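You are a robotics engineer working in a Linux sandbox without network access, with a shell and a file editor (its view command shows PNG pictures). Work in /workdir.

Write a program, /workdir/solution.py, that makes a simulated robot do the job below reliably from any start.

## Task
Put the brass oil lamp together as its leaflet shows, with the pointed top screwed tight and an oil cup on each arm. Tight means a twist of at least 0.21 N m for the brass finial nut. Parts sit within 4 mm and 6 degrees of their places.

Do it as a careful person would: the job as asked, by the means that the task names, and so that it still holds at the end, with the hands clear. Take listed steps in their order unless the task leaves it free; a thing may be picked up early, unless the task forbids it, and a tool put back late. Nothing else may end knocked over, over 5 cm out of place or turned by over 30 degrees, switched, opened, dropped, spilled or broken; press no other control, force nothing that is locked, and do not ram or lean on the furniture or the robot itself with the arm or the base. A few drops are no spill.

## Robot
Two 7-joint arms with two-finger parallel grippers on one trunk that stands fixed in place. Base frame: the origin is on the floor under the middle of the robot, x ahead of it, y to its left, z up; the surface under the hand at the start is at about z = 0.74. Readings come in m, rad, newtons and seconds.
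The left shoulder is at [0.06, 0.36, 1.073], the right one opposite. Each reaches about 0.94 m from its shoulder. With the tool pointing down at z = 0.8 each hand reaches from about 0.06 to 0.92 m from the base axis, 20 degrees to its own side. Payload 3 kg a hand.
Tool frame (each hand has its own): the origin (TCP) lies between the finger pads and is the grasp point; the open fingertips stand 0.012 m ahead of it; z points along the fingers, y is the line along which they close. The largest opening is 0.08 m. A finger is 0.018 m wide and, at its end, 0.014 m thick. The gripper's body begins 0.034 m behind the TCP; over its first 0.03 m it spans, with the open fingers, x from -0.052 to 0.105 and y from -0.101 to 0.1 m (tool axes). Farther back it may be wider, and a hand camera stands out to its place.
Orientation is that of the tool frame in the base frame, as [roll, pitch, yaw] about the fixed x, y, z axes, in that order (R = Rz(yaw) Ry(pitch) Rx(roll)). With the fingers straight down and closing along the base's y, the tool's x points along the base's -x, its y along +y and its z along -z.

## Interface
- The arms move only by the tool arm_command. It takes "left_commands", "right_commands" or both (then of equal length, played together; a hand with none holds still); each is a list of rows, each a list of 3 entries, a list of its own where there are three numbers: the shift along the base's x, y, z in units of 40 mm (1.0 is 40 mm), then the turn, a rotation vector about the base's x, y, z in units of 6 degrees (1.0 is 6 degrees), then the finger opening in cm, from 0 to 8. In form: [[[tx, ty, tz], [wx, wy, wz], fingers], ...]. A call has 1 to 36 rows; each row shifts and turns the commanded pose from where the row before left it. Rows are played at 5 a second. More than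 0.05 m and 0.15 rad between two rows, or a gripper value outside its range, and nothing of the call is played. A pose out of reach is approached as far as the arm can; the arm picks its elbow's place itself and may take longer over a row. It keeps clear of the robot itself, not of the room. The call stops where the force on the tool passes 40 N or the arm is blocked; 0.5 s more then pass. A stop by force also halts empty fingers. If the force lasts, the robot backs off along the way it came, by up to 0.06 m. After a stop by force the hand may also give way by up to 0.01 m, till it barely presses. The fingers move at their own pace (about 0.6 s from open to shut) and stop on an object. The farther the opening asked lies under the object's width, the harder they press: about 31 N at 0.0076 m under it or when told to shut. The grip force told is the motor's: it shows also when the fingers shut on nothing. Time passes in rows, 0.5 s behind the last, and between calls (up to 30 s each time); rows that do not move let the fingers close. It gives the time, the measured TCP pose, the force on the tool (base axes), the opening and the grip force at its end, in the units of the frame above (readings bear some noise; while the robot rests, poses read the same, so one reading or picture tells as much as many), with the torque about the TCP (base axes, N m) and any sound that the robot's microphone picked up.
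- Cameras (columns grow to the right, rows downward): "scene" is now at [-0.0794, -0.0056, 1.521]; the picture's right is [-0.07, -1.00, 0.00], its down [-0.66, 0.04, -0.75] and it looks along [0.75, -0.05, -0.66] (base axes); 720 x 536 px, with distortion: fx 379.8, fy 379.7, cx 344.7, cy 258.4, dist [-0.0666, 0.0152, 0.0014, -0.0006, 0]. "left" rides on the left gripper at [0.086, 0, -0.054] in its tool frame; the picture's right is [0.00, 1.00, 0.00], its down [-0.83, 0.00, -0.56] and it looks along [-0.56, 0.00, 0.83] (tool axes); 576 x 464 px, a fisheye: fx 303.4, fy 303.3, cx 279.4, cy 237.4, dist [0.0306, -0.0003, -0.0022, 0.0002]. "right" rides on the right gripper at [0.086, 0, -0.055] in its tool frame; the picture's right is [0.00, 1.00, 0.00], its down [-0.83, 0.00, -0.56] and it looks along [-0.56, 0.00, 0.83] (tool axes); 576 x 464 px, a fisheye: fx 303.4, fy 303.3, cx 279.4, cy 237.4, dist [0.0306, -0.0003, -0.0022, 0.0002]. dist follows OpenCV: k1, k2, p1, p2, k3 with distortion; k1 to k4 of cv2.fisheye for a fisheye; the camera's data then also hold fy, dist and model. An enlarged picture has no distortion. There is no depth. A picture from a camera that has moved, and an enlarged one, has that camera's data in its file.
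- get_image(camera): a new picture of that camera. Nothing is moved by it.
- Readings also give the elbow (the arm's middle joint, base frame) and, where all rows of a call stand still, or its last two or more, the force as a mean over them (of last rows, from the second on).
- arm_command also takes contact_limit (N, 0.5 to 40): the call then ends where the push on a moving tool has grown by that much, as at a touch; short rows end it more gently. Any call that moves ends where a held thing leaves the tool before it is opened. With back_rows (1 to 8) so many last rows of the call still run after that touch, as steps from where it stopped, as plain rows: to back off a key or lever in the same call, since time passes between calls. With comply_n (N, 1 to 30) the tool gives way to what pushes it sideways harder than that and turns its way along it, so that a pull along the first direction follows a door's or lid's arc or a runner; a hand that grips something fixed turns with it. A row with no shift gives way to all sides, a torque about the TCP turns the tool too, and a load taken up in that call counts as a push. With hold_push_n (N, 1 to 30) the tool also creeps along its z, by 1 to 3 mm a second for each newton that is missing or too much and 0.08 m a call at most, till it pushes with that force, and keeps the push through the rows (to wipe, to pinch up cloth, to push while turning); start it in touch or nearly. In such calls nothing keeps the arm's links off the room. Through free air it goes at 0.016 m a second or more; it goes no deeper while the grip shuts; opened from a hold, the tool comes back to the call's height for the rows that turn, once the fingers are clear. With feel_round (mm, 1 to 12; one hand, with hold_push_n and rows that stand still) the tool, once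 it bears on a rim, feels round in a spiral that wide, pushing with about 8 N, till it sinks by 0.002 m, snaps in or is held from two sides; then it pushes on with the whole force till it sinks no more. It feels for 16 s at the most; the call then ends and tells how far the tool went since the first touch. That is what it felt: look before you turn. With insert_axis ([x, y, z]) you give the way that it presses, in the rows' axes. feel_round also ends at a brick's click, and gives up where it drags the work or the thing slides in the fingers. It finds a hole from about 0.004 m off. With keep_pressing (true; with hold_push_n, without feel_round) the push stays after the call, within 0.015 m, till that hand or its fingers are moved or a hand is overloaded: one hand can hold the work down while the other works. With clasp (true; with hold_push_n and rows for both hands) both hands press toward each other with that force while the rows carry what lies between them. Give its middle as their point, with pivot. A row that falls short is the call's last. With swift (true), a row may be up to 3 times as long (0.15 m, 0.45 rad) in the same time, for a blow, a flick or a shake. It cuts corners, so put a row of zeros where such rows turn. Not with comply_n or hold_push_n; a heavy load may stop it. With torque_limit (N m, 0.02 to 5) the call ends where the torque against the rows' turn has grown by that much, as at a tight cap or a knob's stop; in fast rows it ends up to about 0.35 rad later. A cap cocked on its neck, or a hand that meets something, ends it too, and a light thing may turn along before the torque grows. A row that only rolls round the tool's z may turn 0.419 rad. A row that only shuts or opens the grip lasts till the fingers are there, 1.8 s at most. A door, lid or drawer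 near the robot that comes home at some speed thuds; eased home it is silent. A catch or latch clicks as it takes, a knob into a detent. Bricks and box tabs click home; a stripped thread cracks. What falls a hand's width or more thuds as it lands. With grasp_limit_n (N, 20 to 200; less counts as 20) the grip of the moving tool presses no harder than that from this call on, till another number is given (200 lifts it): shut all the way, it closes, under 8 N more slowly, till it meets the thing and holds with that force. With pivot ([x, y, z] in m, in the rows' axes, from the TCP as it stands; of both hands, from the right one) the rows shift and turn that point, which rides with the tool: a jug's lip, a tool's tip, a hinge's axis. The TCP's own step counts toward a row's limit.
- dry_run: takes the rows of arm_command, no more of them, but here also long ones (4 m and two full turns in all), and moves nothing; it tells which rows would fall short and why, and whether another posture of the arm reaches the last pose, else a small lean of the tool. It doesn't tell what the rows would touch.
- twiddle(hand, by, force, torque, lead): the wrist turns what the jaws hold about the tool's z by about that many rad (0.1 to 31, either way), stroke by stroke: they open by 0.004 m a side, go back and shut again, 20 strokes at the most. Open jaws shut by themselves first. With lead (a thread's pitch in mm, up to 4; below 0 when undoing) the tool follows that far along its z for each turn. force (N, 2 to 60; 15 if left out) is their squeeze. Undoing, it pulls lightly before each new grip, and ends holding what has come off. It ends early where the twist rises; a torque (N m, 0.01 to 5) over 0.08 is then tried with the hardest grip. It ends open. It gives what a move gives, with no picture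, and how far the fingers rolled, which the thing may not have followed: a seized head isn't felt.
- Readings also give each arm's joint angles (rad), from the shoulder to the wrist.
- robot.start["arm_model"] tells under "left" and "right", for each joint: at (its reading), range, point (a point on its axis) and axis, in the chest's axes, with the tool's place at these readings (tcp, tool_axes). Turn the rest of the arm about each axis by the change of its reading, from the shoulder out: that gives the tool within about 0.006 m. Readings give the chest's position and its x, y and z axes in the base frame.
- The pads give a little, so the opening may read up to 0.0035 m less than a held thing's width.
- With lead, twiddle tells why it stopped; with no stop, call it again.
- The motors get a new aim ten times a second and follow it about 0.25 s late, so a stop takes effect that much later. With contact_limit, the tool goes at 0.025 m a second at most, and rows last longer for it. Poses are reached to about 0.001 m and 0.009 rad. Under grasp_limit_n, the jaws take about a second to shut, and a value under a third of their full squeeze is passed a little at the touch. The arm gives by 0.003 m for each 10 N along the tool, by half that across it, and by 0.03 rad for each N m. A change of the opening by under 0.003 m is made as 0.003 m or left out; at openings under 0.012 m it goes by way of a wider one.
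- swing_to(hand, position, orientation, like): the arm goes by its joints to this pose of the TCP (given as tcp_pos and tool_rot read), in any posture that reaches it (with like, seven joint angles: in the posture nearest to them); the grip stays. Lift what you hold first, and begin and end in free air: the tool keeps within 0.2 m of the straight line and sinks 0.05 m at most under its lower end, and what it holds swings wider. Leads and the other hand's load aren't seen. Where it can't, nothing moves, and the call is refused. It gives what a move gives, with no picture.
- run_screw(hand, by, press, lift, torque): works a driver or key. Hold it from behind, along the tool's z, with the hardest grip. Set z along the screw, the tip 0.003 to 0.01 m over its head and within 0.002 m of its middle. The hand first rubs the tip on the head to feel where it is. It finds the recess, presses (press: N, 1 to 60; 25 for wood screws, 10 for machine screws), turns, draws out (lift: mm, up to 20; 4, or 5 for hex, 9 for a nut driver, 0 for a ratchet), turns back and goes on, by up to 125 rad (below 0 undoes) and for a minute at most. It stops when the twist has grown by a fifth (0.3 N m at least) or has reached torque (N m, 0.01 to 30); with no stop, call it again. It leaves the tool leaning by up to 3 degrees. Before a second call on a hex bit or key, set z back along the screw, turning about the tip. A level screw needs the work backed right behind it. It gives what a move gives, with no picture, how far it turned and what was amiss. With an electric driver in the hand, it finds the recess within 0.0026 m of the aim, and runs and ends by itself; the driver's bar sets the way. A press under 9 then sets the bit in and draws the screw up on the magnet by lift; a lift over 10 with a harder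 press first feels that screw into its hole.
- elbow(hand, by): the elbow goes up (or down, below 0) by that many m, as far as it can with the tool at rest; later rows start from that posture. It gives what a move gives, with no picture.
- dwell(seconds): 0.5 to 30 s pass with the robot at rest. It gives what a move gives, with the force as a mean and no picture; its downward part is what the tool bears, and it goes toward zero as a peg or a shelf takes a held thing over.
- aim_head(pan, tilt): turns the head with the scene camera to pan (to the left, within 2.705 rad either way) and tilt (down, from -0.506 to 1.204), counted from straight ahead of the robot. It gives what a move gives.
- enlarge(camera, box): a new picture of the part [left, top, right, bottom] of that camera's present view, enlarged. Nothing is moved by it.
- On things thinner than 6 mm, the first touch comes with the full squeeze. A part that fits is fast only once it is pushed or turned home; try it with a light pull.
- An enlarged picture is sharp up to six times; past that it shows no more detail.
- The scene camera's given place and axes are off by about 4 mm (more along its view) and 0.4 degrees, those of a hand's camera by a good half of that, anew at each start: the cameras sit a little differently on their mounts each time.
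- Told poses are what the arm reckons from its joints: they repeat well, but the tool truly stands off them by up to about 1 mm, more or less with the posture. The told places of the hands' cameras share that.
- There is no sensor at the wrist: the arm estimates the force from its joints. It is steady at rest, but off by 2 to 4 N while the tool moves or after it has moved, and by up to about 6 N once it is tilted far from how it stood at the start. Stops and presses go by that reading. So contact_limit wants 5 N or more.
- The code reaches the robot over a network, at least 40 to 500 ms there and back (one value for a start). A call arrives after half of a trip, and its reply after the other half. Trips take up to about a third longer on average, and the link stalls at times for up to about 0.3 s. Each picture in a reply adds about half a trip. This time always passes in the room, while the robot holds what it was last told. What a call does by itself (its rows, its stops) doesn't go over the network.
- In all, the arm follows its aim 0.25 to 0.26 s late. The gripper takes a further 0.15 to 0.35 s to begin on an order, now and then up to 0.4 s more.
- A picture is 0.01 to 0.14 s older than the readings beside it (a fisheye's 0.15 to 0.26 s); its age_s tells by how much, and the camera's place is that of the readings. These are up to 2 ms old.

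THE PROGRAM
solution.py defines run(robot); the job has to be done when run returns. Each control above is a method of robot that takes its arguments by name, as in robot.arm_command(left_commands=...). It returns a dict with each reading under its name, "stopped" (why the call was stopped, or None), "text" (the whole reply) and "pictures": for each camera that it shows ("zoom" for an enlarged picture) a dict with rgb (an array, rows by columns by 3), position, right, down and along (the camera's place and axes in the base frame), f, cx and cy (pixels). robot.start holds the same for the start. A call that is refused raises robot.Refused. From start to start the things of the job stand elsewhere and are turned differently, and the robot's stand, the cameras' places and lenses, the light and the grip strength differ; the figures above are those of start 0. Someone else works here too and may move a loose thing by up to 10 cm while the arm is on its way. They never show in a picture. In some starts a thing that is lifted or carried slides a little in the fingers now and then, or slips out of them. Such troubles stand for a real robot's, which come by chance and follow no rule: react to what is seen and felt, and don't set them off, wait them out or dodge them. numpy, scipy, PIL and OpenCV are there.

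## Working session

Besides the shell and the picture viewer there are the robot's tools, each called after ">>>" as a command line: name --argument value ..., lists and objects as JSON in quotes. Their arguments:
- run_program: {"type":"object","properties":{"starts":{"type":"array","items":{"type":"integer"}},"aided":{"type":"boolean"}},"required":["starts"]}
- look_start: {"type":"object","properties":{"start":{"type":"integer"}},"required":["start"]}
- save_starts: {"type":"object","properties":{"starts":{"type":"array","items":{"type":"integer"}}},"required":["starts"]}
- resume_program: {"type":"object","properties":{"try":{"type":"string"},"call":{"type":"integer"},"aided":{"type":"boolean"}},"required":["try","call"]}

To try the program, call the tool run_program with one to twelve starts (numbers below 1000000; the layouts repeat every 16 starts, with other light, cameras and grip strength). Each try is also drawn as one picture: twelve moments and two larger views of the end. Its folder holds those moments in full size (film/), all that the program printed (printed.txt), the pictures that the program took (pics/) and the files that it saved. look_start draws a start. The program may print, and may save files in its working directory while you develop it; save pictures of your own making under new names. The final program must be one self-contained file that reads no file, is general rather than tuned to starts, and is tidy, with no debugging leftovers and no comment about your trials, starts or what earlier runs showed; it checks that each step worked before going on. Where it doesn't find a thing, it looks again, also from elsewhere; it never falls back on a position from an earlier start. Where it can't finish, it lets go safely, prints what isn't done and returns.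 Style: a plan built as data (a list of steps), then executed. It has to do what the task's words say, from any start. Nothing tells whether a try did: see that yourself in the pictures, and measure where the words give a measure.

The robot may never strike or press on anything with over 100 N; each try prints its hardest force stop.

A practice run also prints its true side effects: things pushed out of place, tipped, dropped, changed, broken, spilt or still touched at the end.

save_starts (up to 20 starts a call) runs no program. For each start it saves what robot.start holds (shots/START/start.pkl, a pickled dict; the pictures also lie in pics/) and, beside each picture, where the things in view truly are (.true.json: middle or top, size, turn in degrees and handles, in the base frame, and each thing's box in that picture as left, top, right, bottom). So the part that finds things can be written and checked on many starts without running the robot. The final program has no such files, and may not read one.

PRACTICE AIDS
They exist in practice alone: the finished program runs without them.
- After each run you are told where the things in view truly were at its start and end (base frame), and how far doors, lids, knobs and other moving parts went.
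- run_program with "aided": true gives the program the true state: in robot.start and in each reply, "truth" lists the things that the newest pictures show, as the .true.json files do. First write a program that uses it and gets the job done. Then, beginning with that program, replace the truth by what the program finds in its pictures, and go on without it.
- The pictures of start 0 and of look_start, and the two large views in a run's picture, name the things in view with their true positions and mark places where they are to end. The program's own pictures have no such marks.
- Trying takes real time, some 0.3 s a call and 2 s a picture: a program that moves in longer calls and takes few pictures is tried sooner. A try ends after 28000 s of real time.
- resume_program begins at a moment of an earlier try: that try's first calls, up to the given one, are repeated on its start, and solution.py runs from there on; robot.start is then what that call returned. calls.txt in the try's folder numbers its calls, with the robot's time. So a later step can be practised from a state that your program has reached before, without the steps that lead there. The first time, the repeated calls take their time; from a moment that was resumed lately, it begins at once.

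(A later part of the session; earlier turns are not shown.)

```bash
cd /workdir && sed -n 620,1180p solution.py
```

```text
    return shifted(pose, shifts[quality.argmax()]), quality.max()


def likeness(view, masks, kind, pose, cover):
    """How well a part's metal and shading (bright on top, dark in the bore) show in the picture."""
    skin = kind.body.skin
    points, normals = carry(pose, skin[:, :3]), skin[:, 3:] @ pose[:3, :3].T
    facing = np.maximum(np.sum(normals * unit(view.eye - points), 1), 0)
    seen = (facing > 0) & view.shows(view.project(points))
    seen[seen] = ~(kind.placed(pose) + cover + view.cover).blocks((points + 0.3 * MM * normals)[seen],
                                                                  view.eye)
    if facing[seen].sum() < 0.25 * facing.sum():
        return 0.0
    in_bore = (length(skin[:, :2]) < 5 * MM) & (np.sum(skin[:, :2] * skin[:, 3:5], 1) < 0)
    shade = np.where(in_bore, 0, 0.55 + 0.45 * normals[:, 2] ** 3)[seen]
    pixels = view.project(points[seen])[None]
    scatter = np.cov(shade, sample(view.rgb, pixels)[0, :, :2].mean(1), aweights=facing[seen])
    correlation = scatter[0, 1] / np.sqrt(scatter[0, 0] * scatter[1, 1] + 1e-9)
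    filled = np.average(sample(masks[kind.metal], pixels)[0], weights=facing[seen])
    return np.sqrt(filled * ramp(correlation, -0.3, 0.75))


def fit_resting(view, guess, cover):
    """The pose and support of a guessed part, fitted to the picture as it rests on the table."""
    lying = abs(guess.pose[2, 2]) < 0.99
    rise = 1.5 if guess.kind is CUP else 0.2 + 0.6 * lying
    slack = (6, 6, rise, 0, 0, 12 * (lying or guess.kind.symmetry > 0))
    return fit(view, guess.kind, guess.pose, slack, cover, frame(guess.middle), 3 * MM)


def settle(view, masks, guess, cover):
    """A guessed part fitted to the picture, and rated by its outline and its looks."""
    pose, support = fit_resting(view, guess, cover)
    return Thing(guess.kind, pose, support * likeness(view, masks, guess.kind, pose, cover))


def identify(view, masks, spot, kinds, cover):
    """The part that best explains the metal seen about a spot on the table, if any."""
    def merit(thing):
        return thing.support * (1 if thing.as_laid_out else 0.85)

    things = []
    for first, last in ((0, 1), (1, None)):
        guesses = []
        for kind, rest in ((kind, rest) for kind in kinds for rest in kind.rests[first:last]):
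            yaws = (range(0, 72, 9) if kind.symmetry else
                    range(0, 360, 24) if abs(rest[2, 2]) < 0.99 else [0])
            matches = [slide_into_place(view, masks[kind.metal], kind, pose, 0.016 + kind.radius / 4)
                       for pose in frame(spot, about(Z, np.array(yaws) * DEG)) @ rest]
            guesses += sorted((Thing(kind, *match) for match in matches), key=merit)[-2:]
        things += [settle(view, masks, guess, cover) for guess in sorted(guesses, key=merit)[-6:]
                   if guess.support > 0.4]
        if any(thing.support > 0.68 for thing in things):
            break
    return max((thing for thing in things if thing.support > 0.42), key=merit, default=None)


def find_again(view, masks, thing):
    """A known part fitted to the picture near where it was, by its outline alone; or None."""
    guess, quality = slide_into_place(view, masks[thing.kind.metal], thing.kind, thing.pose, 0.024)
    pose, support = fit_resting(view, Thing(thing.kind, guess), Shape([]))
    convincing = quality > 0.55 and support > (0.5 if quality < 0.75 else 0.38)
    return Thing(thing.kind, pose, quality * support) if convincing else None


def pick_out(view, masks, kind, rests, spot, cover):
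    """A part of one kind about a spot, found by its edges alone: it may have fallen, lean on
    something or mirror the table."""
    pixel, ray = view.pixel_size(spot), (view.eye - spot) / (view.eye - spot)[2]
    steps = np.arange(-0.024, 0.025, 1.5 * MM)
    shifts, guesses, things = grid(steps, steps, [0]), [], []
    for rest, rise in itertools.product(rests, (0, RAIL_HEIGHT / 2, RAIL_HEIGHT)):
        yaws = np.arange(0, 72 if kind.symmetry else 360 if abs(rest[2, 2]) < 0.99 else 1, 9) * DEG
        for pose in frame([*spot[:2], TABLE_Z + rise], about(Z, yaws)) @ rest:
            points, outward, _ = visible_edges(view, kind.placed(pose), cover, 3 * MM)
            if len(points) > 20:
                pixels, margin = view.project(points + shifts[:, None]), outward * max(MM / pixel, 1.2)
                inner, outer = sample(view.rgb, pixels - margin), sample(view.rgb, pixels + margin)
                quality = ramp(length(outer - inner) / (length(outer + inner) + 0.3), 0.03, 0.15).mean(1)
                guesses.append(Thing(kind, shifted(pose, shifts[quality.argmax()]), quality.max()))

    def clearance(thing):
        return thing.shape.surface[:, 2].min() - TABLE_Z

    def merit(thing):
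        return thing.support - 0.1 * (clearance(thing) > 4 * MM)

    for guess in sorted(guesses, key=merit)[-8:]:
        thing = Thing(kind, *fit(view, kind, guess.pose, (4, 4, 2, 8, 8, 8), cover,
                                 frame(guess.middle), 3 * MM, creases=1))
        if thing.support > 0.62 and likeness(view, masks, kind, thing.pose, cover) > 0.6:
            thing.pose = shifted(thing.pose, ray * max(-2 * MM - clearance(thing), 0))
            things.append(thing)
    return max(things, key=merit, default=None)


def detect(view, known, area, wanted):
    """The parts on the table within an area, the known aside; a wanted kind is looked for harder."""
    masks, ground = materials(view), view.ground(TABLE_Z + 15 * MM)
    metal = np.uint8((masks["brass"] + masks["copper"] > 0.6) & view.table_top(masks))
    metal = cv2.morphologyEx(metal, cv2.MORPH_CLOSE, np.ones((3, 3)))
    girth = cv2.distanceTransform(metal, cv2.DIST_L2, 5) * view.pixel_size(ground) * area(ground)
    for thing in known:
        girth[view.silhouette(thing.shape)] = 0
    found = []
    while girth.max() > 5.5 * MM:
        seed = np.unravel_index(girth.argmax(), girth.shape)
        spot, size = ground[seed], girth[seed]
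        apart = length(ground - spot) - size
        girth[apart < 10 * MM] = 0
        if masks["table"][apart < 40 * MM].mean() < 0.15:
            continue
        metal = max(("brass", "copper"), key=lambda name: masks[name][apart < 0].sum())
        kinds = [kind for kind in KINDS if kind.metal == metal and kind.radius + 8 * MM > size]
        cover = combined(thing for thing in known + found if length(thing.middle - spot) < 0.3)
        thing = identify(view, masks, [*spot[:2], TABLE_Z], kinds, cover)
        sure = thing and (thing.as_laid_out if thing.kind is wanted else thing.support > 0.55)
        if wanted in kinds and not sure:
            thing = pick_out(view, masks, wanted, wanted.rests, spot, cover) or thing
        if thing:
            inside = view.silhouette(thing.shape)
            around = view.silhouette(thing.shape, 12 * MM) & ~inside
            girth[inside] = 0
            whole = view.shows(view.project(thing.shape.surface)).mean() > 0.85
            if whole and (masks["table"] + masks["warm"])[around].mean() > 0.5:
                found.append(thing)
    return found


def wall_foot(table):
    """The nearest point of the wall, which runs along the far long edge of a table's points."""
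    corners = cv2.boxPoints(cv2.minAreaRect(np.float32(table[:, :2])))
    edges = sorted(zip(corners, np.roll(corners, 1, 0)), key=lambda edge: length(edge[1] - edge[0]))
    start, end = max(edges[2:], key=lambda edge: abs(np.linalg.det(edge)))
    along = unit(end - start)
    return np.r_[start - (start @ along) * along, 0]


def furniture(view, things):
    """The spots where nothing fixed stands on the table, and points on all that is fixed."""
    masks = materials(view)
    top = view.table_top(masks)
    other = (masks["table"] < 0.5) & ~view.silhouette(combined(things), 8 * MM)
    spots = grid(np.arange(0.25, 1.2, 0.0125), np.arange(-0.7, 0.7, 0.0125), [TABLE_Z])
    spots = spots[within_work_area(spots)]

    def covers(mask, points):
        solid = cv2.morphologyEx(np.float32(mask), cv2.MORPH_OPEN, np.ones((5, 5)))
        return sample(solid, view.project(points)) > 0.5

    foot = wall_foot(view.ground(TABLE_Z)[top])
    wall = foot + (grid(np.arange(-1, 1, 0.025), np.arange(TABLE_Z, 1.45, 0.025))
                   @ [np.cross(Z, unit(foot)), Z])

    # What is wooden lies flat. What is pale leans toward the wall, askew to either side, and is
    # taken to be as tall as the picture allows.
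    taken = covers(other & top, spots[None])[0]
    slopes = Z + np.tan(LEAFLET_LEAN) * spun(unit(foot), np.tile([-22, 22], 8) * DEG)
    columns = spots + np.linspace(0, 0.285, 16)[:, None, None] * slopes[:, None]
    tall = np.logical_and.accumulate(covers(masks["table"] < 0.5, columns).reshape(8, -1))
    tall = tall.reshape(16, -1) & covers(other & top & (masks["warm"] < 0.5), spots[None])
    inner = cKDTree(spots[~tall[0]]).query(spots)[0] > 0.02
    return (spots[covers(top, spots[None])[0] & ~taken],
            np.vstack([spots[taken & ~inner] + Z * RAIL_HEIGHT, columns[tall & ~inner],
                       wall[length(wall[:, :2]) < 1.2]]))


# ------------------------------------------------------------------ stances and the arm's model
#
# A stance is (x, y, z, yaw, tilt): the point midway between the pads, with the fingers closing
# along a level line. Tilted, they point toward yaw and the camera hangs under the hand.

PAD = Z * 3 * MM
UPPER_ARM, FOREARM, WRIST = 2, 4, 5     # the joints that roll the first two and bend the third


def stances_at(point, yaw, tilt):
    point = np.asarray(point, float)
    return np.stack(np.broadcast_arrays(point[..., 0], point[..., 1], point[..., 2], yaw, tilt), -1)


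def tool_at(stance):
    axes = about(Z, stance[..., 3]) @ about(Y, -stance[..., 4]) @ np.diag([-1, 1, -1])
    return frame(stance[..., :3] - axes @ PAD, axes)


def moved(stance, by):
    return stances_at(stance[..., :3] + by, stance[..., 3], stance[..., 4])


def at_height(stance, z):
    return moved(stance, np.asarray(z - stance[..., 2])[..., None] * Z)


def backed_off(stance, distance=0.065):
    return moved(stance, -distance * tool_at(stance)[..., :3, 2])


def bringing(tool_point, target, yaw, tilt):
    """The stances that bring a point of the tool frame to a target."""
    stance = stances_at(target, yaw, tilt)
    return moved(stance, tool_at(stance)[..., :3, :3] @ (PAD - tool_point))


def upright_tilt(held):
    """The tilt at which a part with this pose in the tool frame stands upright."""
    return np.arctan2(-held[..., 0, 2], -held[..., 2, 2])


def subdivide(path, pace, descent):
    """A path's stances in steps of at most pace, and of at most descent downward."""
    steps = [path[:1]]
    for start, leg in zip(path, np.diff(path, axis=0)):
        count = np.ceil(max(length(leg[:3]) / pace, -leg[2] / descent, length(leg[3:]) / (3.3 * pace)))
        steps.append(start + np.outer(np.arange(1, count + 1) / max(count, 1), leg))
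    return np.vstack(steps)


class Arm:
    """The kinematics of one arm, in the base frame."""

    LINK_RADII = np.array([0.06, 0.055, 0.06, 0.06, 0.07, 0.08, 0.05, 0.05, 0.05])

    def __init__(self, model, chest):
        self.home, self.limits = np.array(model["at"]), np.array(model["range"])
        self.points, self.axes = carry(chest, model["point"]), model["axis"] @ chest[:3, :3].T
        self.home_tool = chest @ frame(model["tcp"], rot(rotvec(np.transpose(model["tool_axes"]))))
        self.shoulder, elbow, wrist = self.points[[1, 3, 5]]
        self.span = length(elbow - self.shoulder) + length(wrist - elbow)
        self.stretched = self.home[3] - length(between(elbow - self.shoulder, wrist - elbow))
        self.inward = -np.sign(self.shoulder[1])
        self.mid_yaw = (np.arctan2(-self.home_tool[0, 1], self.home_tool[1, 1])
                        - self.bearing(self.home_tool[:3, 3])
                        + self.axes[6, 2] * (self.limits[6].mean() - self.home[6]))

    def bearing(self, point):
        return np.arctan2(point[..., 1] - self.shoulder[1], point[..., 0] - self.shoulder[0])

    def distance(self, point):
        return length(point[..., :2] - self.shoulder[:2])

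    def winding(self, stance):
        """How far the hand is turned from the middle of its range."""
        return wrap(stance[..., 3] - self.bearing(stance) - self.mid_yaw)

    def unwound(self, stance):
        """The same stance, with its yaw counted as the wrist has to turn for it."""
        yaw = self.bearing(stance) + self.mid_yaw + self.winding(stance)
        return stances_at(stance, yaw, stance[..., 4])

    def stance_of(self, tool):
        return self.unwound(stances_at(carry(tool, PAD), np.arctan2(-tool[0, 1], tool[1, 1]),
                                       np.arctan2(-tool[2, 0], -tool[2, 2])))

    def forward(self, joints):
        """The tool's poses, and the points and axes of the joints, for rows of joint angles."""
        pose, points, axes = frame(np.zeros((len(joints), 3))), [], []
        for point, axis, angle in zip(self.points, self.axes, (joints - self.home).T):
            points.append(carry(pose, point))
            axes.append(pose[:, :3, :3] @ axis)
            turn = about(axis, angle)
            pose = pose @ frame(point - turn @ point, turn)
        return pose @ self.home_tool, np.stack(points, 1), np.stack(axes, 1)

    def solve(self, stances):
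        """Joint angles with the elbow up for each stance, and whether they reach it."""
        start, stances = self.stance_of(self.home_tool), self.unwound(stances)
        joints = np.tile(self.home, (len(stances), 1))
        for turn in range(1, 29):
            if turn <= 12:
                goal = tool_at(start + (stances - start) * turn / 12)
            tool, points, axes = self.forward(joints)
            error = np.c_[goal[:, :3, 3] - tool[:, :3, 3],
                          0.15 * np.cross(tool[:, :3, :3], goal[:, :3, :3], axis=1).sum(2)]
            slopes = np.dstack([np.cross(axes, tool[:, None, :3, 3] - points), 0.3 * axes])
            wish = -joints * [0, 0, 0.4, 0, 0, 0, 0] * (turn < 20)
            rest = error - np.einsum("njk,nj->nk", slopes, wish)
            step = wish + (slopes @ np.linalg.solve(slopes.swapaxes(1, 2) @ slopes + 3e-4 * np.eye(6),
                                                    rest[..., None]))[..., 0]
            step /= np.maximum(1, np.abs(step).max(1, keepdims=True) / 0.4)
            joints = np.clip(joints + step, *self.limits.T)
            joints[:, 3] = np.maximum(joints[:, 3], self.stretched + 0.08)
        return joints, length(error) < 0.7 * MM

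    def links(self, joints):
        """The centres of the spheres that stand for the arm's links, the wrist's first."""
        tool, points, axes = self.forward(joints)
        elbow, wrist = points[:, 3], points[:, 5]
        return np.stack([wrist, wrist + 0.075 * self.inward * axes[:, 5]]
                        + [wrist + (elbow - wrist) * share for share in (0.2, 0.45, 0.7, 1)]
                        + [carry(tool, Z * z) for z in (-0.14, -0.2, -0.26)], 1)

    def posture(self, stances):
        """How strained the arm is at each stance (infinite out of reach), and its links' spheres."""
        joints, reached = self.solve(stances)
        spheres, leeway = self.links(joints), np.abs(joints[..., None] - self.limits).min(2)
        strain = (2 * np.sum(ramp(leeway, 0.4, 0) ** 2, 1) + ramp(np.abs(joints[:, FOREARM]), 0.3, 1.5)
                  + 3 * ramp(length(spheres[:, 0] - self.shoulder), self.span - 0.04, self.span) ** 2
                  + 0.3 * (joints[:, 6] - self.limits[6].mean() / 2) ** 2)
        reached &= (leeway.min(1) > 0.04) & (np.abs(self.winding(stances)) < 174 * DEG)
        return np.where(reached, strain, np.inf), spheres

    def assess(self, stances, obstacles, gap, load=Shape([])):
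        """For stances in any array shape: the strain, and the room left round arm, hand and load."""
        flat, hand = stances.reshape(-1, 5), hand_shape(gap)
        strain, spheres = self.posture(flat)
        tools, carried = tool_at(flat), load.surface
        room = np.minimum(obstacles.query(spheres)[0], spheres[..., 2] - TABLE_Z) - self.LINK_RADII
        room = np.minimum(room.min(1) - 0.01, 0.04)
        for index in np.flatnonzero(np.isfinite(strain) & (room > 0)):
            near = obstacles.data[obstacles.query_ball_point(carry(tools[index], Z * -0.06), 0.15)]
            room[index] = hand.distance(carry(inverse(tools[index]), near)).min(initial=room[index])
            beside_load = obstacles.query(carry(tools[index], carried), distance_upper_bound=0.04)[0]
            room[index] = beside_load.min(initial=room[index])
        heights = carry(tools, hand.surface)[..., 2] - TABLE_Z
        needed = np.where(hand.surface[:, 2] > -0.03, 1.5 * MM, 5 * MM)
        strain[np.any(heights < needed, 1)] = np.inf
        return strain.reshape(stances.shape[:-1]), room.reshape(stances.shape[:-1])

    def cost(self, stances, obstacles, gap, load=Shape([])):
        """How awkward each stance is; infinite where it is out of reach or too tight."""
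        strain, room = self.assess(np.asarray(stances), obstacles, gap, load)
        return np.where(room > 5 * MM, strain + 6 * ramp(room, 0.03, 0) ** 2, np.inf)


# ------------------------------------------------------------------ the robot

BRISK, GENTLE, FEELING, CREEPING = 0.036, 0.012, 0.0045, 0.0025     # metres a row
LONGEST_TURN = 0.145                                                # radians a row


class Link:
    """The robot's controls and its latest readings."""

    def __init__(self, robot):
        self.robot, self.readings = robot, dict(robot.start)

    def __call__(self, control, **arguments):
        try:
            reply = getattr(self.robot, control)(**arguments)
        except self.robot.Refused as refusal:
            raise Setback(f"{control} was refused: {refusal}") from refusal
        self.readings.update(reply)
        return reply


class Camera:
    """One of the robot's cameras; its colour cast is learnt from the table."""

    def __init__(self, link, name):
        self.link, self.name = link, name
        self.colour = View.of(link.robot.start["pictures"][name]).table_colour()

    def develop(self, picture):
        view = View.of(picture)
        if self.colour is None:
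            self.colour = view.table_colour()
        return view.balance(90 * TABLE_COLOUR if self.colour is None else self.colour)

    def look(self):
        return self.develop(self.link("get_image", camera=self.name)["pictures"][self.name])


class Head(Camera):
    def __init__(self, link):
        super().__init__(link, "scene")
        self.offset = np.zeros(3)       # what makes it agree with the hands' cameras

    def develop(self, picture):
        view = super().develop(picture)
        view.camera = shifted(view.camera, self.offset)
        return view

    def overview(self):
        self.link("aim_head", pan=-0.05, tilt=0.78)
        return self.look()

    def close_up(self, overview, points):
        pixels = np.clip(overview.project(points), 0, overview.size - 1)
        box = [int(bound) for bound in (*pixels.min(0), *pixels.max(0))]
        return self.develop(self.link("enlarge", camera=self.name, box=box)["pictures"]["zoom"])


class Hand(Arm, Camera):
    """An arm with its gripper and camera."""

    def __init__(self, link, side):
        start = link.robot.start
        Arm.__init__(self, start["arm_model"][side],
                     frame(start["chest position"], rot(rotvec(np.transpose(start["chest axes"])))))
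        Camera.__init__(self, link, side)
        self.opening = 0.08
        self.held = None                # the part in the fingers, posed in the tool frame
        self.mount = mount_error(View.of(start["pictures"][side]), self.tool, self.gap)
        self.first_view = self.develop(start["pictures"][side])
        self.berth = np.array([0.36, -0.56 * self.inward, 1.08, -30 * DEG * self.inward, 0])

    def reading(self, name):
        return np.asarray(self.link.readings[f"{self.name}_{name}"])

    @property
    def tool(self):
        return frame(self.reading("tcp_pos"),
                     Rotation.from_euler("xyz", self.reading("tool_rot")).as_matrix())

    @property
    def stance(self):
        return self.stance_of(self.tool)

    @property
    def gap(self):
        return float(self.reading("finger_gap"))

    @property
    def load(self):
        return self.held.shape if self.held else Shape([])

    def develop(self, picture):
        view = super().develop(picture)
        view.camera = shifted(view.camera, self.tool[:3, :3] @ self.mount)
        view.cover = hand_shape(self.gap).placed(self.tool)
        return view

    def play(self, shifts, turns, **options):
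        """Send rows to the arm; returns why it stopped, or None."""
        rows, stopped = [], None
        for shift, turn in zip(shifts, turns):
            parts = 1 + int(length(turn) / LONGEST_TURN)
            rows += parts * [[(shift / parts / 0.04).tolist(), (turn / parts / (6 * DEG)).tolist(),
                              float(100 * self.opening)]]
        while rows and not stopped:
            stopped = self.link("arm_command", **{f"{self.name}_commands": rows[:36]},
                                **options)["stopped"]
            rows = rows[36:]
            if self.held and (self.gap < 3 * MM or "left the tool" in (stopped or "")):
                lost, self.held = self.held, None
                raise Setback(f"the {lost.kind.name} slipped out of the fingers")
        return stopped

    def rest(self, rows=3):
        self.play(np.zeros((rows, 3)), np.zeros((rows, 3)))

    def shut(self):
        self.opening = 0.0
        self.rest()

    def open(self, opening):
        self.held, self.opening = None, min(opening, 0.08)
        self.rest(2)

    def follow(self, stances, pace, **limits):
        """Go through stances in straight lines; returns why the arm stopped, or None."""
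        path = subdivide(self.unwound(np.array([self.stance, *stances])), pace, min(pace, GENTLE))
        if len(path) > 2 and pace >= GENTLE:
            path = np.vstack([path[0], path[:2].T @ [0.7, 0.3], path[1:-1],
                              path[-2:].T @ [0.3, 0.7], path[-1]])
        poses = tool_at(np.vstack([path, path[-1]]))
        poses[0] = self.tool
        return self.play(np.diff(poses[:, :3, 3], axis=0),
                         rotvec(poses[1:, :3, :3] @ poses[:-1, :3, :3].swapaxes(1, 2)), **limits)

    def short_of(self, stance):
        return length(self.stance[:3] - stance[:3])

    def move(self, *stances, pace=GENTLE, slop=5 * MM):
        """Go through stances in free air, and see that the hand arrives."""
        stopped = self.follow(stances, pace)
        if not stopped and slop / 3 < self.short_of(stances[-1]) < 0.03:
            stopped = self.follow(stances[-1:], FEELING)
        if stopped:
            raise Setback(f"the {self.name} arm was stopped: {stopped}")
        if self.short_of(stances[-1]) > slop:
            raise FallenShort(f"the {self.name} hand fell short of its place")

    def feel(self, *stances, force=10, pace=FEELING):
        """Move slowly; returns whether the move ended at a touch."""
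        return bool(self.follow(stances, pace, contact_limit=force))

    @property
    def drift(self):
        """How far each joint has drifted from its angle in the usual posture."""
        return np.abs(self.reading("joint angles") - self.solve(self.stance[None])[0][0])

    @property
    def wrist_over(self):
        """Whether the wrist has turned over on passing its straight position."""
        joints = self.reading("joint angles")
        return joints[WRIST] < 0 and abs(joints[FOREARM]) > 80 * DEG

    def swing(self, stance):
        """Go by the joints to the usual posture for a stance; returns whether the robot found a way."""
        tool = tool_at(stance)
        with suppress(Setback):
            self.link("swing_to", hand=self.name, position=tool[:3, 3].tolist(),
                      orientation=Rotation.from_matrix(tool[:3, :3]).as_euler("xyz").tolist(),
                      like=self.solve(stance[None])[0][0].tolist())
            return True
        return False

    def unwind(self, room, tilt):
        """Swing up into the usual posture; returns False if no such swing keeps clear of things."""
        shape, start, obstacles = hand_shape(self.gap) + self.load, self.stance, room.obstacles()
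        places = start[:3] + grid([0.04 if tilt else 0.12, 0.2], [0, -0.1, 0.1], [0, -0.1])[:, ::-1]
        yaws = [[start[3]], [(start[3] + self.bearing(start)) / 2]]
        goals = stances_at(places, yaws, tilt).reshape(-1, 5)
        for goal in goals[np.isfinite(self.posture(goals)[0])]:
            joints = np.linspace(self.reading("joint angles"), self.solve(goal[None])[0][0], 13)
            tools = self.forward(joints)[0]
            space = np.min([shape.distance(carry(inverse(tools), obstacles.data)).min(1),
                            carry(tools, shape.surface)[..., 2].min(1) - TABLE_Z,
                            np.min(obstacles.query(self.links(joints))[0] - self.LINK_RADII, 1)], 0)
            wanted = np.minimum(0.035, space[0] + np.arange(-1, 12) * 3 * MM)
            if np.all(space > wanted) and self.swing(goal):
                return True
        return False

    def raise_elbow(self):
        """Bring a sagging elbow back up to where the arm's model has it."""
        usual = self.forward(self.solve(self.stance[None])[0])[1][0, 3]
        drift = usual - self.reading("elbow")
        if length(drift) > 0.04 and drift[2] > 4 * MM:
            self.link("elbow", hand=self.name, by=float(drift[2]) + 0.01)

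    def way_out(self, stance, obstacles):
        """A few short steps from a stance toward free air and an easier posture."""
        way, options = [stance], grid([0, -1, 1], [0, -1, 1], [0, 1], [0], [0, -1, 1])
        for _ in range(4):
            steps = way[-1] + np.c_[0.02 * unit(options[:, :3]), 6 * DEG * options[:, 3:]]
            strain, space = self.assess(steps, obstacles, max(self.gap, self.opening), self.load)
            costs = strain + np.abs(steps[:, 4]) + 0.02 * length(options) - space / MM
            way.append(steps[np.argmin(costs)])
        return way

    def routes(self, leaving, arriving, clear_z):
        """Ways that join two pieces of a path: straight, or by two stances raised and drawn in."""
        start, goal = leaving[-1], arriving[0]
        ways = [np.vstack([leaving, arriving])]
        for top, draw_in in grid([max(start[2], goal[2]), clear_z, clear_z + 0.06],
                                 [0, 0.06, 0.16] + [-0.06] * bool(self.held)):
            for first_z, early, late, last_z in ((top, 0, 0, top), (start[2], 0, 0.4, top),
                                                 (top, 0.4, 0, goal[2]), (start[2], 0, 0, top),
                                                 (start[2], 0.3, 0.55, top)):
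                vias = np.array([at_height(start + early * (goal - start), max(first_z, start[2])),
                                 at_height(goal + late * (start - goal), max(last_z, goal[2]))])
                vias = moved(vias, draw_in * unit((self.shoulder - vias[:, :3]) * [1, 1, 0]))
                ways.append(np.vstack([leaving, vias, arriving]))
        return ways

    def free_way(self, goal, room):
        """A short way to a stance that keeps clear of everything."""
        obstacles, clear_z = room.obstacles(), room.top + (0.085 if self.held else 0.06)
        start, goal = self.stance, self.unwound(goal)

        def effort(way):
            steps = subdivide(way, 0.02, 0.02)
            by_the_lamp = room.near_lamp(steps) & (steps[:, 2] < clear_z - 0.02)
            hazard = room.brink(steps) @ (steps[:, 2] - TABLE_Z) if self.held else 0
            return length(np.diff(way[:, :3], axis=0)).sum() + 0.015 * by_the_lamp.sum() + 0.3 * hazard

        def candidates():
            yield from sorted(self.routes([start], [goal], clear_z), key=effort)
```

```bash
cd /workdir && sed -n 1180,1700p solution.py
```

```text
            yield from sorted(self.routes([start], [goal], clear_z), key=effort)
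            leaving, arriving = self.way_out(start, obstacles), self.way_out(goal, obstacles)[::-1]
            yield from sorted(self.routes(leaving, arriving, clear_z), key=effort)

        best, best_room = None, -0.012
        for way in candidates():
            steps = subdivide(way, 0.02, 0.02)
            strain, space = self.assess(steps, obstacles, max(self.gap, self.opening), self.load)
            along = np.arange(len(steps)) * 4 * MM
            wanted = np.minimum(0.025, np.minimum(space[0] + along, space[-1] + along[::-1]))
            if np.isfinite(strain[2:-1]).all() and np.min(space - wanted) > best_room:
                best, best_room = way, np.min(space - wanted)
                if best_room > -4 * MM:
                    break
        if best is None:
            raise Setback(f"the {self.name} hand has no free way")
        return best[1:]

    def travel(self, goal, room):
        """Go to a stance, unwinding the arm where its wrist turns over or a joint comes to its end."""
        def set_out():
            self.move(*self.free_way(goal, room), pace=BRISK, slop=0.012)
            self.raise_elbow()

        self.raise_elbow()
        if self.wrist_over:
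            self.unwind(room, tilt=0)
        try:
            set_out()
        except FallenShort:
            self.unwind(room, tilt=0)
            set_out()
        if self.wrist_over and self.drift[FOREARM] > 35 * DEG and self.unwind(room, tilt=goal[4]):
            set_out()

    def see_load(self, view):
        """Measure how the held part sits in the fingers; a change needs clear evidence."""
        kind, pose, tool = self.held.kind, self.tool @ self.held.pose, self.tool
        grip, axis = carry(tool, PAD), pose[:3, 2]
        forward = unit(np.cross(tool[:3, 1], axis))
        axes = frame(grip, np.c_[forward, np.cross(axis, forward), axis])

        def fitted(lean, slide, spin, slack):
            turn = about(tool[:3, 1], lean * DEG) @ about(axis, spin * DEG)
            guess = shifted(turned(pose, turn, grip), slide * MM * unit(tool[:3, 2] - Z))
            slack = (*slack, 10 * (kind.symmetry > 0))
            return Thing(kind, *fit(view, kind, guess, slack, axes=axes, reach=3 * MM, creases=0.5))

        def merit(thing):
            lean = length(between(axis, thing.pose[:3, 2]))
            slide = length(thing.middle - carry(pose, kind.middle))
            return thing.support - 0.025 * np.sqrt(lean / DEG) - 0.005 * slide / MM

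        best = fitted(0, 0, 0, (0.4, 1, 1, 0.13, 0.4))
        for lean, slide, spin in grid([0, -10, 10, -22, 22], [0, 5, 10, -4, 15],
                                      [0, -12, 12] if kind.symmetry else [0]):
            best = max(best, fitted(lean, slide, spin, (4, 1.5, 4, 3, 8)), key=merit)
            if best.support > (0.52 if kind.symmetry else 0.66):
                break
        if best.support < 0.3:
            raise Setback(f"the {kind.name} is not in the fingers as it should be")
        self.held = Thing(kind, inverse(tool) @ best.pose, best.support)

# ------------------------------------------------------------------ what is known of the room

STACK = [FOOT, COLLAR, DISH, VASE, BEAD, BRACKET, REEL, FINIAL]
SEATS = {kind: frame(Z * sum(below.height for below in STACK[:level]))
         for level, kind in enumerate(STACK)}
SOCKETS = SEATS[BRACKET] @ SPOKES @ frame([ARM_LENGTH, 0, MM])
THREAD_LENGTH = 7 * MM      # how far above its seat the finial rests before it is screwed


class Lamp:
    """The lamp as far as it is built. Its pose turns with the bracket."""

    def __init__(self, pose):
        self.pose, self.stack, self.cups = pose, [FOOT], set()
        self.goal = self.place              # where it is to be drawn to
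        self.stand = np.full(3, np.inf)     # where it has been stood for the bracket
        self.finial_rise, self.tight = THREAD_LENGTH, False

    @property
    def place(self):
        return self.pose[:3, 3]

    @property
    def tip(self):
        return self.place + Z * ROD.height

    @property
    def armed(self):
        return BRACKET in self.stack

    @property
    def settled(self):
        return length(self.place - self.stand) < 0.025

    def part(self, kind):
        return Thing(kind, shifted(self.pose @ SEATS[kind], Z * self.finial_rise * (kind is FINIAL)))

    def cup(self, socket):
        return Thing(CUP, self.pose @ SOCKETS[socket])

    @property
    def things(self):
        return [self.part(kind) for kind in self.stack] + [self.cup(socket) for socket in self.cups]

    def sight(self, view, reach=0.13):
        """Correct the lamp's pose by a picture; returns whether the lamp was found in it."""
        shape = combined(self.things).placed(inverse(self.pose))

        def fitted(pose, yaws):
            return max((fit(view, shape, pose @ frame(axes=about(Z, yaw * DEG)),
                            (5, 5, 0, 0, 0, 8 * self.armed)) for yaw in yaws),
                       key=lambda match: match[1])

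        pose, support = fitted(self.pose, [0])
        if support < 0.42:
            base = combined(self.things[:STACK.index(BRACKET)]).placed(inverse(self.pose))
            found, _ = slide_into_place(view, materials(view)["brass"], base, self.pose, reach)
            yaws = range(0, 360 if 0 < len(self.cups) < 5 else 72, 12) if self.armed else [0]
            pose, support = max((pose, support), fitted(found, yaws), key=lambda match: match[1])
        if support > 0.35:
            self.pose = pose
        return support > 0.35

    def evidence(self, view, thing):
        """How clearly a picture shows a part sitting in its place on the lamp, from 0 to 1."""
        cover = combined(other for other in self.things if length(other.middle - thing.middle) > 0.01)
        pose, support = max((fit(view, thing.kind, thing.pose @ frame(axes=about(Z, yaw * DEG)),
                                 (3, 3, 2, 0, 0, 8 * (thing.kind.symmetry > 0)), cover, reach=4 * MM)
                             for yaw in (range(0, 72, 12) if thing.kind.symmetry else [0])),
                            key=lambda match: match[1])
        return support if abs(pose[2, 3] - thing.pose[2, 3]) < 3.5 * MM else 0.0

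    def review(self, view):
        """Bring the list of fitted parts in line with a picture of the whole lamp."""
        for kind in STACK[len(self.stack):len(self.stack) + 1]:
            if self.evidence(view, self.part(kind)) > 0.5:
                self.stack.append(kind)
        if self.stack[-1] is FINIAL and not self.tight:
            if self.evidence(view, self.part(FINIAL)) < 0.3:
                self.finial_rise = THREAD_LENGTH - self.finial_rise
            if self.evidence(view, self.part(FINIAL)) < 0.3:
                self.stack, self.finial_rise = self.stack[:-1], THREAD_LENGTH
        for socket in range(len(SOCKETS) * self.tight):
            evidence = self.evidence(view, self.cup(socket))
            if evidence > 0.5:
                self.cups.add(socket)
            elif evidence < 0.25:
                self.cups.discard(socket)


class Room:
    """The lamp, the loose parts and the furniture, as they were last seen."""

    def __init__(self):
        self.lamp, self.loose = None, []
        self.mishaps = []           # stances at which a grasp has failed
        self.spots, self.fixed = np.zeros((0, 3)), np.zeros((0, 3))

    @property
    def built(self):
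        return self.lamp.things if self.lamp else []

    @property
    def top(self):
        return combined(self.built).surface[:, 2].max(initial=TABLE_Z + ROD.height)

    def near_lamp(self, points):
        return length(points[..., :2] - (self.lamp.place[:2] if self.lamp else np.inf)) < 0.2

    def obstacles(self, without=None, lamp=True, keep=None):
        """Points on everything, less one loose part, less the lamp, or only those a test keeps."""
        things = [thing for thing in self.loose if thing is not without] + self.built * lamp
        points = np.vstack([self.fixed, combined(things).surface])
        return cKDTree(points if keep is None else points[keep(points)])

    def brink(self, points):
        """From 0 to 1 and more: how likely a thing dropped at these points is to leave the table."""
        edges = ConvexHull(self.spots[:, :2]).equations
        return np.maximum(1 + np.max(points[..., :2] @ edges[:, :2].T + edges[:, 2], -1) / 0.18, 0)

    def elbow_room(self, points, **selection):
        """How far places on the table are from the nearest obstacle or the table's edge."""
        around = grid(np.arange(0.2, 1.25, 0.0125), np.arange(-0.75, 0.75, 0.0125))
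        off_limits = around[cKDTree(self.spots[:, :2]).query(around)[0] > 0.01]
        blocked = np.vstack([off_limits, self.obstacles(**selection).data[:, :2]])
        return cKDTree(blocked).query(points[..., :2])[0]

    def update(self, view, area=within_work_area, wanted=None):
        """Take note of the parts that a picture shows, and forget those that are gone from it."""
        found, masks = detect(view, self.built, area, wanted), materials(view)

        def replaced(old):
            return any(length(new.middle - old.middle) < 0.028 for new in found)

        def gone(old):
            return sample(masks["table"], view.project(old.shape.surface)[None]).mean() > 0.8

        for old in self.loose:
            if area(old.middle) and not replaced(old):
                again = find_again(view, masks, old)
                if old.kind is wanted and not (again and again.as_laid_out):
                    cover = combined(self.built + found)
                    rests = wanted.rests + wanted.propped
                    again = pick_out(view, masks, wanted, rests, old.middle, cover) or again
                if again and not replaced(again):
                    found.append(again)
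                elif view.shows(view.project(old.middle)):
                    old.support /= 2
        feet = [thing for thing in found if thing.kind is FOOT]
        if feet and not self.lamp:
            self.lamp = Lamp(max(feet, key=lambda foot: foot.support).pose)
        found = [thing for thing in found if thing.kind is not FOOT]
        self.loose = found + [old for old in self.loose if not replaced(old) and not gone(old)]
        return found

    def misfit(self, views):
        """The shift that makes the known parts agree with nearer pictures of them."""
        shifts = [np.zeros(3)]
        for view in views:
            masks = materials(view)
            for thing in self.loose + self.built:
                seen = length(thing.middle - view.eye) < 0.55 and find_again(view, masks, thing)
                if seen:
                    shifts.append((seen.middle - thing.middle) * [1, 1, 0])
        return np.median(shifts, 0)

    def shift(self, by):
        self.spots, self.fixed = self.spots + by, self.fixed + by
        for thing in self.loose + [self.lamp] * bool(self.lamp):
            thing.pose = shifted(thing.pose, by)


# ------------------------------------------------------------------ choosing grasps and places

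YAWS = np.arange(0, 360, 15)[:, None] * DEG
GRASP_TILTS = np.r_[-48:33:8, 36] * DEG
PLACING_TILTS = np.arange(-24, 57, 8) * DEG
SIDE_TILT = 54 * DEG        # from this tilt on, the rod passes the hand by
DEEPEST = 32 * MM           # otherwise the pads go this far below the rod's tip at most
SPARE_OPENING = 20 * MM
HOVER = 13 * MM             # how far above the rod or a socket a part is lined up
WAIST = 114 * MM            # drawn at this height, the lamp slides and does not tip
WAIST_OPENING = 65 * MM
RUN_UP = 12 * MM            # how far from the lamp's foot the fingers are set down to push it
EASY_REACH = 0.74           # from the shoulder, measured level


def in_hand(thing, tool):
    """A part's pose in the tool frame; of two like ends, the one toward the hand counts as its top."""
    pose = inverse(tool) @ thing.pose
    upended = pose @ frame(Z * thing.kind.height, about(X, np.pi))
    return upended if thing.kind.reversible and pose[2, 2] > 0 else pose


@dataclass
class Grasp:
    hand: Hand
    thing: Thing
    stance: np.ndarray
    opening: float
    cost: float

    @property
    def upright_tilt(self):
        return upright_tilt(in_hand(self.thing, tool_at(self.stance)))


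def cheapest(stances, costs, purpose):
    if not np.isfinite(costs).any():
        raise Setback(f"the hand finds no stance to {purpose}")
    return stances.reshape(-1, 5)[np.argmin(costs)]


def rated(hand, room, thing, stances, opening, extra=0, halo=4 * MM, floor=0):
    """Those of some stances at which the open hand can come down round a part, as grasps.
    What seems to stand within a halo round the part is taken for the part or its shadow, and
    what lies below a floor does not count."""
    obstacles = room.obstacles(thing, keep=lambda points: (thing.shape.distance(points) > halo)
                               & (points[:, 2] > floor))
    costs = hand.cost([stances, backed_off(stances)], obstacles, opening).max(0) + extra
    for failed in room.mishaps:
        costs += 8 * (length(wrap(stances - failed) * [20, 20, 20, 1, 0.3]) < 35 * DEG)
    fingers, surface = hand_shape(opening), thing.shape.surface
    return [Grasp(hand, thing, stance, opening, cost)
            for stance, cost in zip(stances.reshape(-1, 5), costs.ravel())
            if np.isfinite(cost)
            and fingers.distance(carry(inverse(tool_at(stance)), surface)).min() > -MM]


def grasps(hand, room, thing):
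    """The ways in which a hand can take a part across its axis."""
    kind, axis = thing.kind, thing.pose[:3, 2]
    height, width = (kind.grip_z, kind.width) if axis[2] > 0.75 else (kind.lying_grip_z, 2 * kind.radius)
    yaws, tilts = YAWS, GRASP_TILTS
    if kind.symmetry:
        yaws = np.arctan2(thing.pose[1, 0], thing.pose[0, 0]) + np.arange(0, 360, 36)[:, None] * DEG
    elif abs(axis[2]) < 0.95:
        yaws = np.arctan2(axis[1], axis[0]) + np.array([[0], [np.pi]])
        tilts = np.arange(-48, 41, 3) * DEG
    point = carry(thing.pose, Z * height)
    point[2] = max(point[2], TABLE_Z + max(15 * MM, height * thing.upright))
    if kind is COLLAR and thing.upright:
        # On its taper only the pads' lowest corners bear, so these go abreast of the axis.
        lead = (kind.grip_z - kind.bearing_z) * np.sin(45 * DEG - tilts) * (tilts > 20 * DEG)
        point = point + lead[:, None] * spun(X, yaws)
    stances, opening = stances_at(point, yaws, tilts), width + SPARE_OPENING
    options = rated(hand, room, thing, stances, opening)
    if options or thing.shape.distance(room.fixed).min(initial=1) > 0.03:
        return options
    # Beside the rail, the fingertips stay just above it.
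    floor = TABLE_Z + RAIL_HEIGHT + 1.5 * MM
    heights = np.maximum(stances[..., 2], floor + 9 * MM * (np.cos(tilts) + np.abs(np.sin(tilts))))
    return rated(hand, room, thing, at_height(stances, heights), opening, extra=4, floor=floor)


def fingertip_grasps(hand, room, thing):
    """Ways to pinch a far or hemmed-in part by its free side, or to set the shut fingers on a wide
    one's near edge, so as to slide it to where it can be taken properly."""
    kind, point, axis = thing.kind, thing.middle, thing.pose[:3, 2]
    heading, opening, halo = hand.bearing(point), min(2 * kind.radius + 0.035, 0.075), 4 * MM
    way = -spun(X, heading)
    if hand.distance(point) < EASY_REACH + 0.04:
        ways = spun(X, YAWS[:, 0])
        way, halo = ways[np.argmax(room.elbow_room(point + 0.04 * ways, without=thing))], 10 * MM
    if abs(axis[2]) < 0.95:
        heading = np.arctan2(axis[1], axis[0])
    height, short = max(15 * MM, kind.grip_z * thing.upright), np.arange(0, 19, 2)[:, None, None] * MM
    if 2 * kind.radius > opening:
        edge = min(thing.shape.surface, key=hand.distance)
        point, way, opening, height = edge + 12 * MM * unit(point - edge), Z, 0.0, 15 * MM
    stances = stances_at(np.r_[point[:2], TABLE_Z + height] + short[..., None] * way,
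                         heading + YAWS[::2], np.array([-46, -24, 0, 16, 30, 34, 38]) * DEG)
    return rated(hand, room, thing, stances, opening, short / (2 * MM), halo)


def girths(kind, heights):
    """The lamp's largest radius from some heights upward, by the time that a part is wanted."""
    lamp = Lamp(frame(Z * (TABLE_Z + 0.015)))
    lamp.stack, lamp.cups = STACK[:(STACK + [CUP]).index(kind)], range(len(SOCKETS) * (kind is CUP))
    points = combined(lamp.things).surface
    points = points[np.argsort(-points[:, 2])]
    return np.interp(-heights, -points[:, 2], np.maximum.accumulate(length(points[:, :2])), left=-1)


def clearances(hand, options, retreat, places):
    """For each of a hand's grasps of a part, the room that a lamp at each place would leave it."""
    stances = np.array([[grasp.stance, backed_off(grasp.stance, retreat)] for grasp in options])
    corners = hand_shape(options[0].opening).surface
    outline = np.vstack([corners * [1, share, 1] for share in (0, 0.5, 1)])
    links = hand.posture(stances.reshape(-1, 5))[1].reshape(len(options), 2, -1, 3)
    centres = np.concatenate([links, carry(tool_at(stances), outline)], 2).reshape(len(options), -1, 3)
    radii = np.tile(np.r_[hand.LINK_RADII + 0.01, np.full(len(outline), 2 * MM)], 2)
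    needed = radii + girths(options[0].thing.kind, centres[..., 2] - radii)
    return [np.min(cdist(places[:, :2], points[:, :2]) - need, 1)
            for points, need in zip(centres, needed)]


def hindrance(hands, room, thing, places):
    """By how much a lamp at these places would stand in the way of the hands that take a part."""
    bare, least = copy(room), np.full(len(places), 0.15)
    bare.lamp = None
    for ways, retreat, trouble in ((grasps, 0.07, 0), (fingertip_grasps, 0.1, 0.01)):
        options = {hand: ways(hand, bare, thing) for hand in hands}
        for hand in filter(options.get, hands):
            for grasp, space in zip(options[hand], clearances(hand, options[hand], retreat, places)):
                backward = thing.upright * ramp(grasp.stance[4], 10 * DEG, -30 * DEG)
                least = np.minimum(least, np.maximum(0.025 - space, 0) + trouble
                                   + 0.001 * grasp.cost + 0.02 * backward)
        if any(options.values()):
            break
    return least


def needs_swivel(kind):
    return kind in SEATS and SEATS[kind][2, 3] + kind.grip_z < ROD.height - DEEPEST - 0.02


def descents(hand, room, kind, yaws):
    """Side stances that bring a part down the rod to its seat or short of it, and their costs."""
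    short = np.array([0, 4, 9, 16, 25, 40, 60])[:, None, None] * MM
    stances = stances_at(carry(room.lamp.part(kind).pose, Z * kind.grip_z) + short[..., None] * Z,
                         yaws, SIDE_TILT)
    obstacles = room.obstacles(keep=lambda points: length((points - room.lamp.place)[:, :2]) > 0.035)
    costs = hand.cost([stances, backed_off(stances)], obstacles, kind.width + SPARE_OPENING).max(0)
    return stances, costs + np.sqrt(short / MM)


def rod_places(hand, room, kind, tilts):
    """The stances from which a part can be put onto the rod, by yaw and tilt, and their costs."""
    lamp, opening = room.lamp, kind.width + SPARE_OPENING
    above = stances_at(lamp.tip + Z * (HOVER + kind.grip_z), YAWS, tilts)
    obstacles = room.obstacles(keep=lambda points: length((points - lamp.place)[:, :2]) > 0.035)
    costs = hand.cost([above, at_height(above, lamp.tip[2] - 0.02)], obstacles, opening).max(0)
    if needs_swivel(kind):
        costs += descents(hand, room, kind, YAWS)[1].min(0) + np.abs(tilts - 36 * DEG) / (7 * DEG)
        costs = np.where(tilts > -DEG, costs, np.inf)
    else:
        costs += np.abs(tilts - (8 if kind is FINIAL else 16) * DEG) / (20 * DEG)
    return above, np.where(tilts < 46 * DEG, costs, np.inf)


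def socket_places(hand, room, kind, tilts):
    """The stances from which a cup can be put into a free socket, and their costs."""
    stances, costs = [], []
    for socket in set(range(len(SOCKETS))) - room.lamp.cups:
        seat = room.lamp.cup(socket).pose[:3, 3]
        seated = stances_at(seat + Z * kind.grip_z, YAWS, tilts)
        obstacles = room.obstacles(keep=lambda points: (length(points - seat) > 0.05)
                                   | (points[:, 2] > seat[2] + 0.015))
        stances.append(moved(seated, Z * (HOVER + 11 * MM)))
        at_work, withdrawn, coming = hand.cost(
            [seated, backed_off(seated), backed_off(stances[-1], 0.02)], obstacles, kind.width + 0.012)
        # Sockets far from both shoulders come first: cups beside them would leave no room to lean.
        can_wait = 8 * ramp(hand.distance(seat * [[1, 1, 1], [1, -1, 1]]).min(), 0.79, 0.77)
        costs.append(np.maximum(at_work, coming) + np.minimum(withdrawn, 12) / 3 + can_wait)
    return np.array(stances), np.array(costs)


def lamp_grips(hand, room, shift):
    """The stances in which a hand can slide the lamp over the table, and their costs: it is drawn
    by its waist or, once the bracket is in the way of that, pushed by its foot."""
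    stances = stances_at(room.lamp.place + Z * WAIST, YAWS, np.array([60, 66, 72, -72]) * DEG)
    if room.lamp.armed:
        tilts = np.array([-40, -28, -16, 16, 24, 32]) * DEG
        stances = stances_at(room.lamp.place - (FOOT.radius + RUN_UP) * unit(shift) + Z * 16 * MM,
                             np.arctan2(shift[1], shift[0]) + np.pi * (tilts < 0), tilts)
    ends = moved(stances, shift)
    taking = hand.cost([stances, backed_off(stances)], room.obstacles(), WAIST_OPENING)
    drawing = hand.cost([moved(stances, shift / 2), ends, backed_off(ends)],
                        room.obstacles(lamp=False), WAIST_OPENING)
    return stances, taking.max(0) + drawing.max(0)


def table_places(hand, room, taker):
    """Stances that put the held part down for a taker, as upright as can be, and their costs."""
    held = hand.held
    space = room.elbow_room(room.spots) - held.kind.radius
    unease = (8 * ramp(space, 0.09, 0.01) ** 2 + 30 * np.maximum(hand.distance(room.spots) - 0.68, 0)
              + 80 * np.maximum(taker.distance(room.spots) - EASY_REACH, 0)
              + 8 * length(room.spots[:, :2] - [0.64, 0]) + 3 * room.brink(room.spots)
              + 2 * room.near_lamp(room.spots) + 8 * ramp(length(room.spots - room.lamp.goal), 0.2, 0.1))
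    chosen = np.argsort(unease)[:72:12]

    tilts = np.arange(-51, 43, 3) * DEG
    tilts[np.abs(tilts - upright_tilt(held.pose)) < 1.5 * DEG] = upright_tilt(held.pose)
    tools = tool_at(stances_at(np.zeros(3), YAWS[::2], tilts))
    axes = (tools @ held.pose)[..., :3, 2]
    lean = np.arccos(np.clip(axes[..., 2], -1, 1))
    # A part that cannot be stood up at once is laid down with its top toward the robot.
    attitude = np.where(lean < (50 if held.kind is COLLAR else 30) * DEG, lean / (4 * DEG),
                        np.where(np.abs(lean - 103 * DEG) < 4 * DEG, 24 + 4 * axes[..., 0], np.inf))
    height = np.maximum(-carry(tools, held.shape.surface)[..., 2].min(-1), 15 * MM)
    usable = np.isfinite(attitude)
    stances = stances_at(room.spots[chosen, None, None] + height[..., None] * Z, YAWS[::2], tilts)
    stances = stances[:, usable]
    costs = hand.cost([stances, backed_off(stances), moved(stances, Z * 0.04)], room.obstacles(),
                      hand.gap + 2 * SPARE_OPENING, hand.load).max(0)
    return stances, costs + attitude[usable] + unease[chosen, None]


# ------------------------------------------------------------------ the work

TIGHT_TORQUE = 0.21     # N m
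TORQUE_MARGIN = 0.035
FARTHEST_STAND = 0.755  # from a shoulder; beyond it, the lamp's far sockets are hard to reach
HIDDEN = 0.025          # a part that the lamp hinders by this much can hardly be taken
# Where a part is tried on the rod or in a socket, one try after another: forward and to the left.
NUDGES = np.array([0 * X, 0 * X, -X, X, Y, -Y]) * 2.5 * MM


class Workshop:
    """The robot at its table, and all that it can do there."""

    def __init__(self, robot):
        self.link = Link(robot)
        self.head, self.room = Head(self.link), Room()
        self.hands = [Hand(self.link, side) for side in ("left", "right")]
        self.inspected = False

    # -- looking

    def park(self, *hands):
        for hand in hands:
            if length(hand.stance - hand.berth) > 0.03:
                hand.travel(hand.berth, self.room)
            if hand.drift[UPPER_ARM] > 0.15:
                hand.swing(hand.berth)

    def go(self, hand, stance):
        self.park(*(other for other in self.hands if other is not hand))
        if hand.drift[UPPER_ARM] > 90 * DEG and not hand.held:
            self.park(hand)
        hand.travel(stance, self.room)

    def survey(self, wanted=None):
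        """With the arms out of the way, look over the lamp and the whole table."""
        room = self.room
        self.park(*self.hands)
        overview = self.head.overview()
        first, lamp_seen = room.lamp is None, False
        if not first:
            around = room.lamp.place + grid([-0.16, 0.16], [-0.18, 0.18], [0, 0.2])
            view = self.head.close_up(overview, around)
            lamp_seen = room.lamp.sight(view)
            if lamp_seen:
                room.lamp.review(view)
        for sides in ([-0.13, 0.52], [-0.62, 0.03]):
            half = grid([0.55, 1.1], sides, [TABLE_Z, TABLE_Z + 0.06])
            view = self.head.close_up(overview, np.vstack([half, [0.3, 0, TABLE_Z]]))
            lamp_seen = first or lamp_seen or room.lamp.sight(view, reach=0.22)
            room.update(view, wanted=wanted)
        room.spots, room.fixed = furniture(overview, room.loose + room.built)
        if first:
            misfit = room.misfit([hand.first_view for hand in self.hands])
            self.head.offset += misfit
            room.shift(misfit)
        if not lamp_seen:
            raise Setback("the lamp is not to be seen standing on the table")
```

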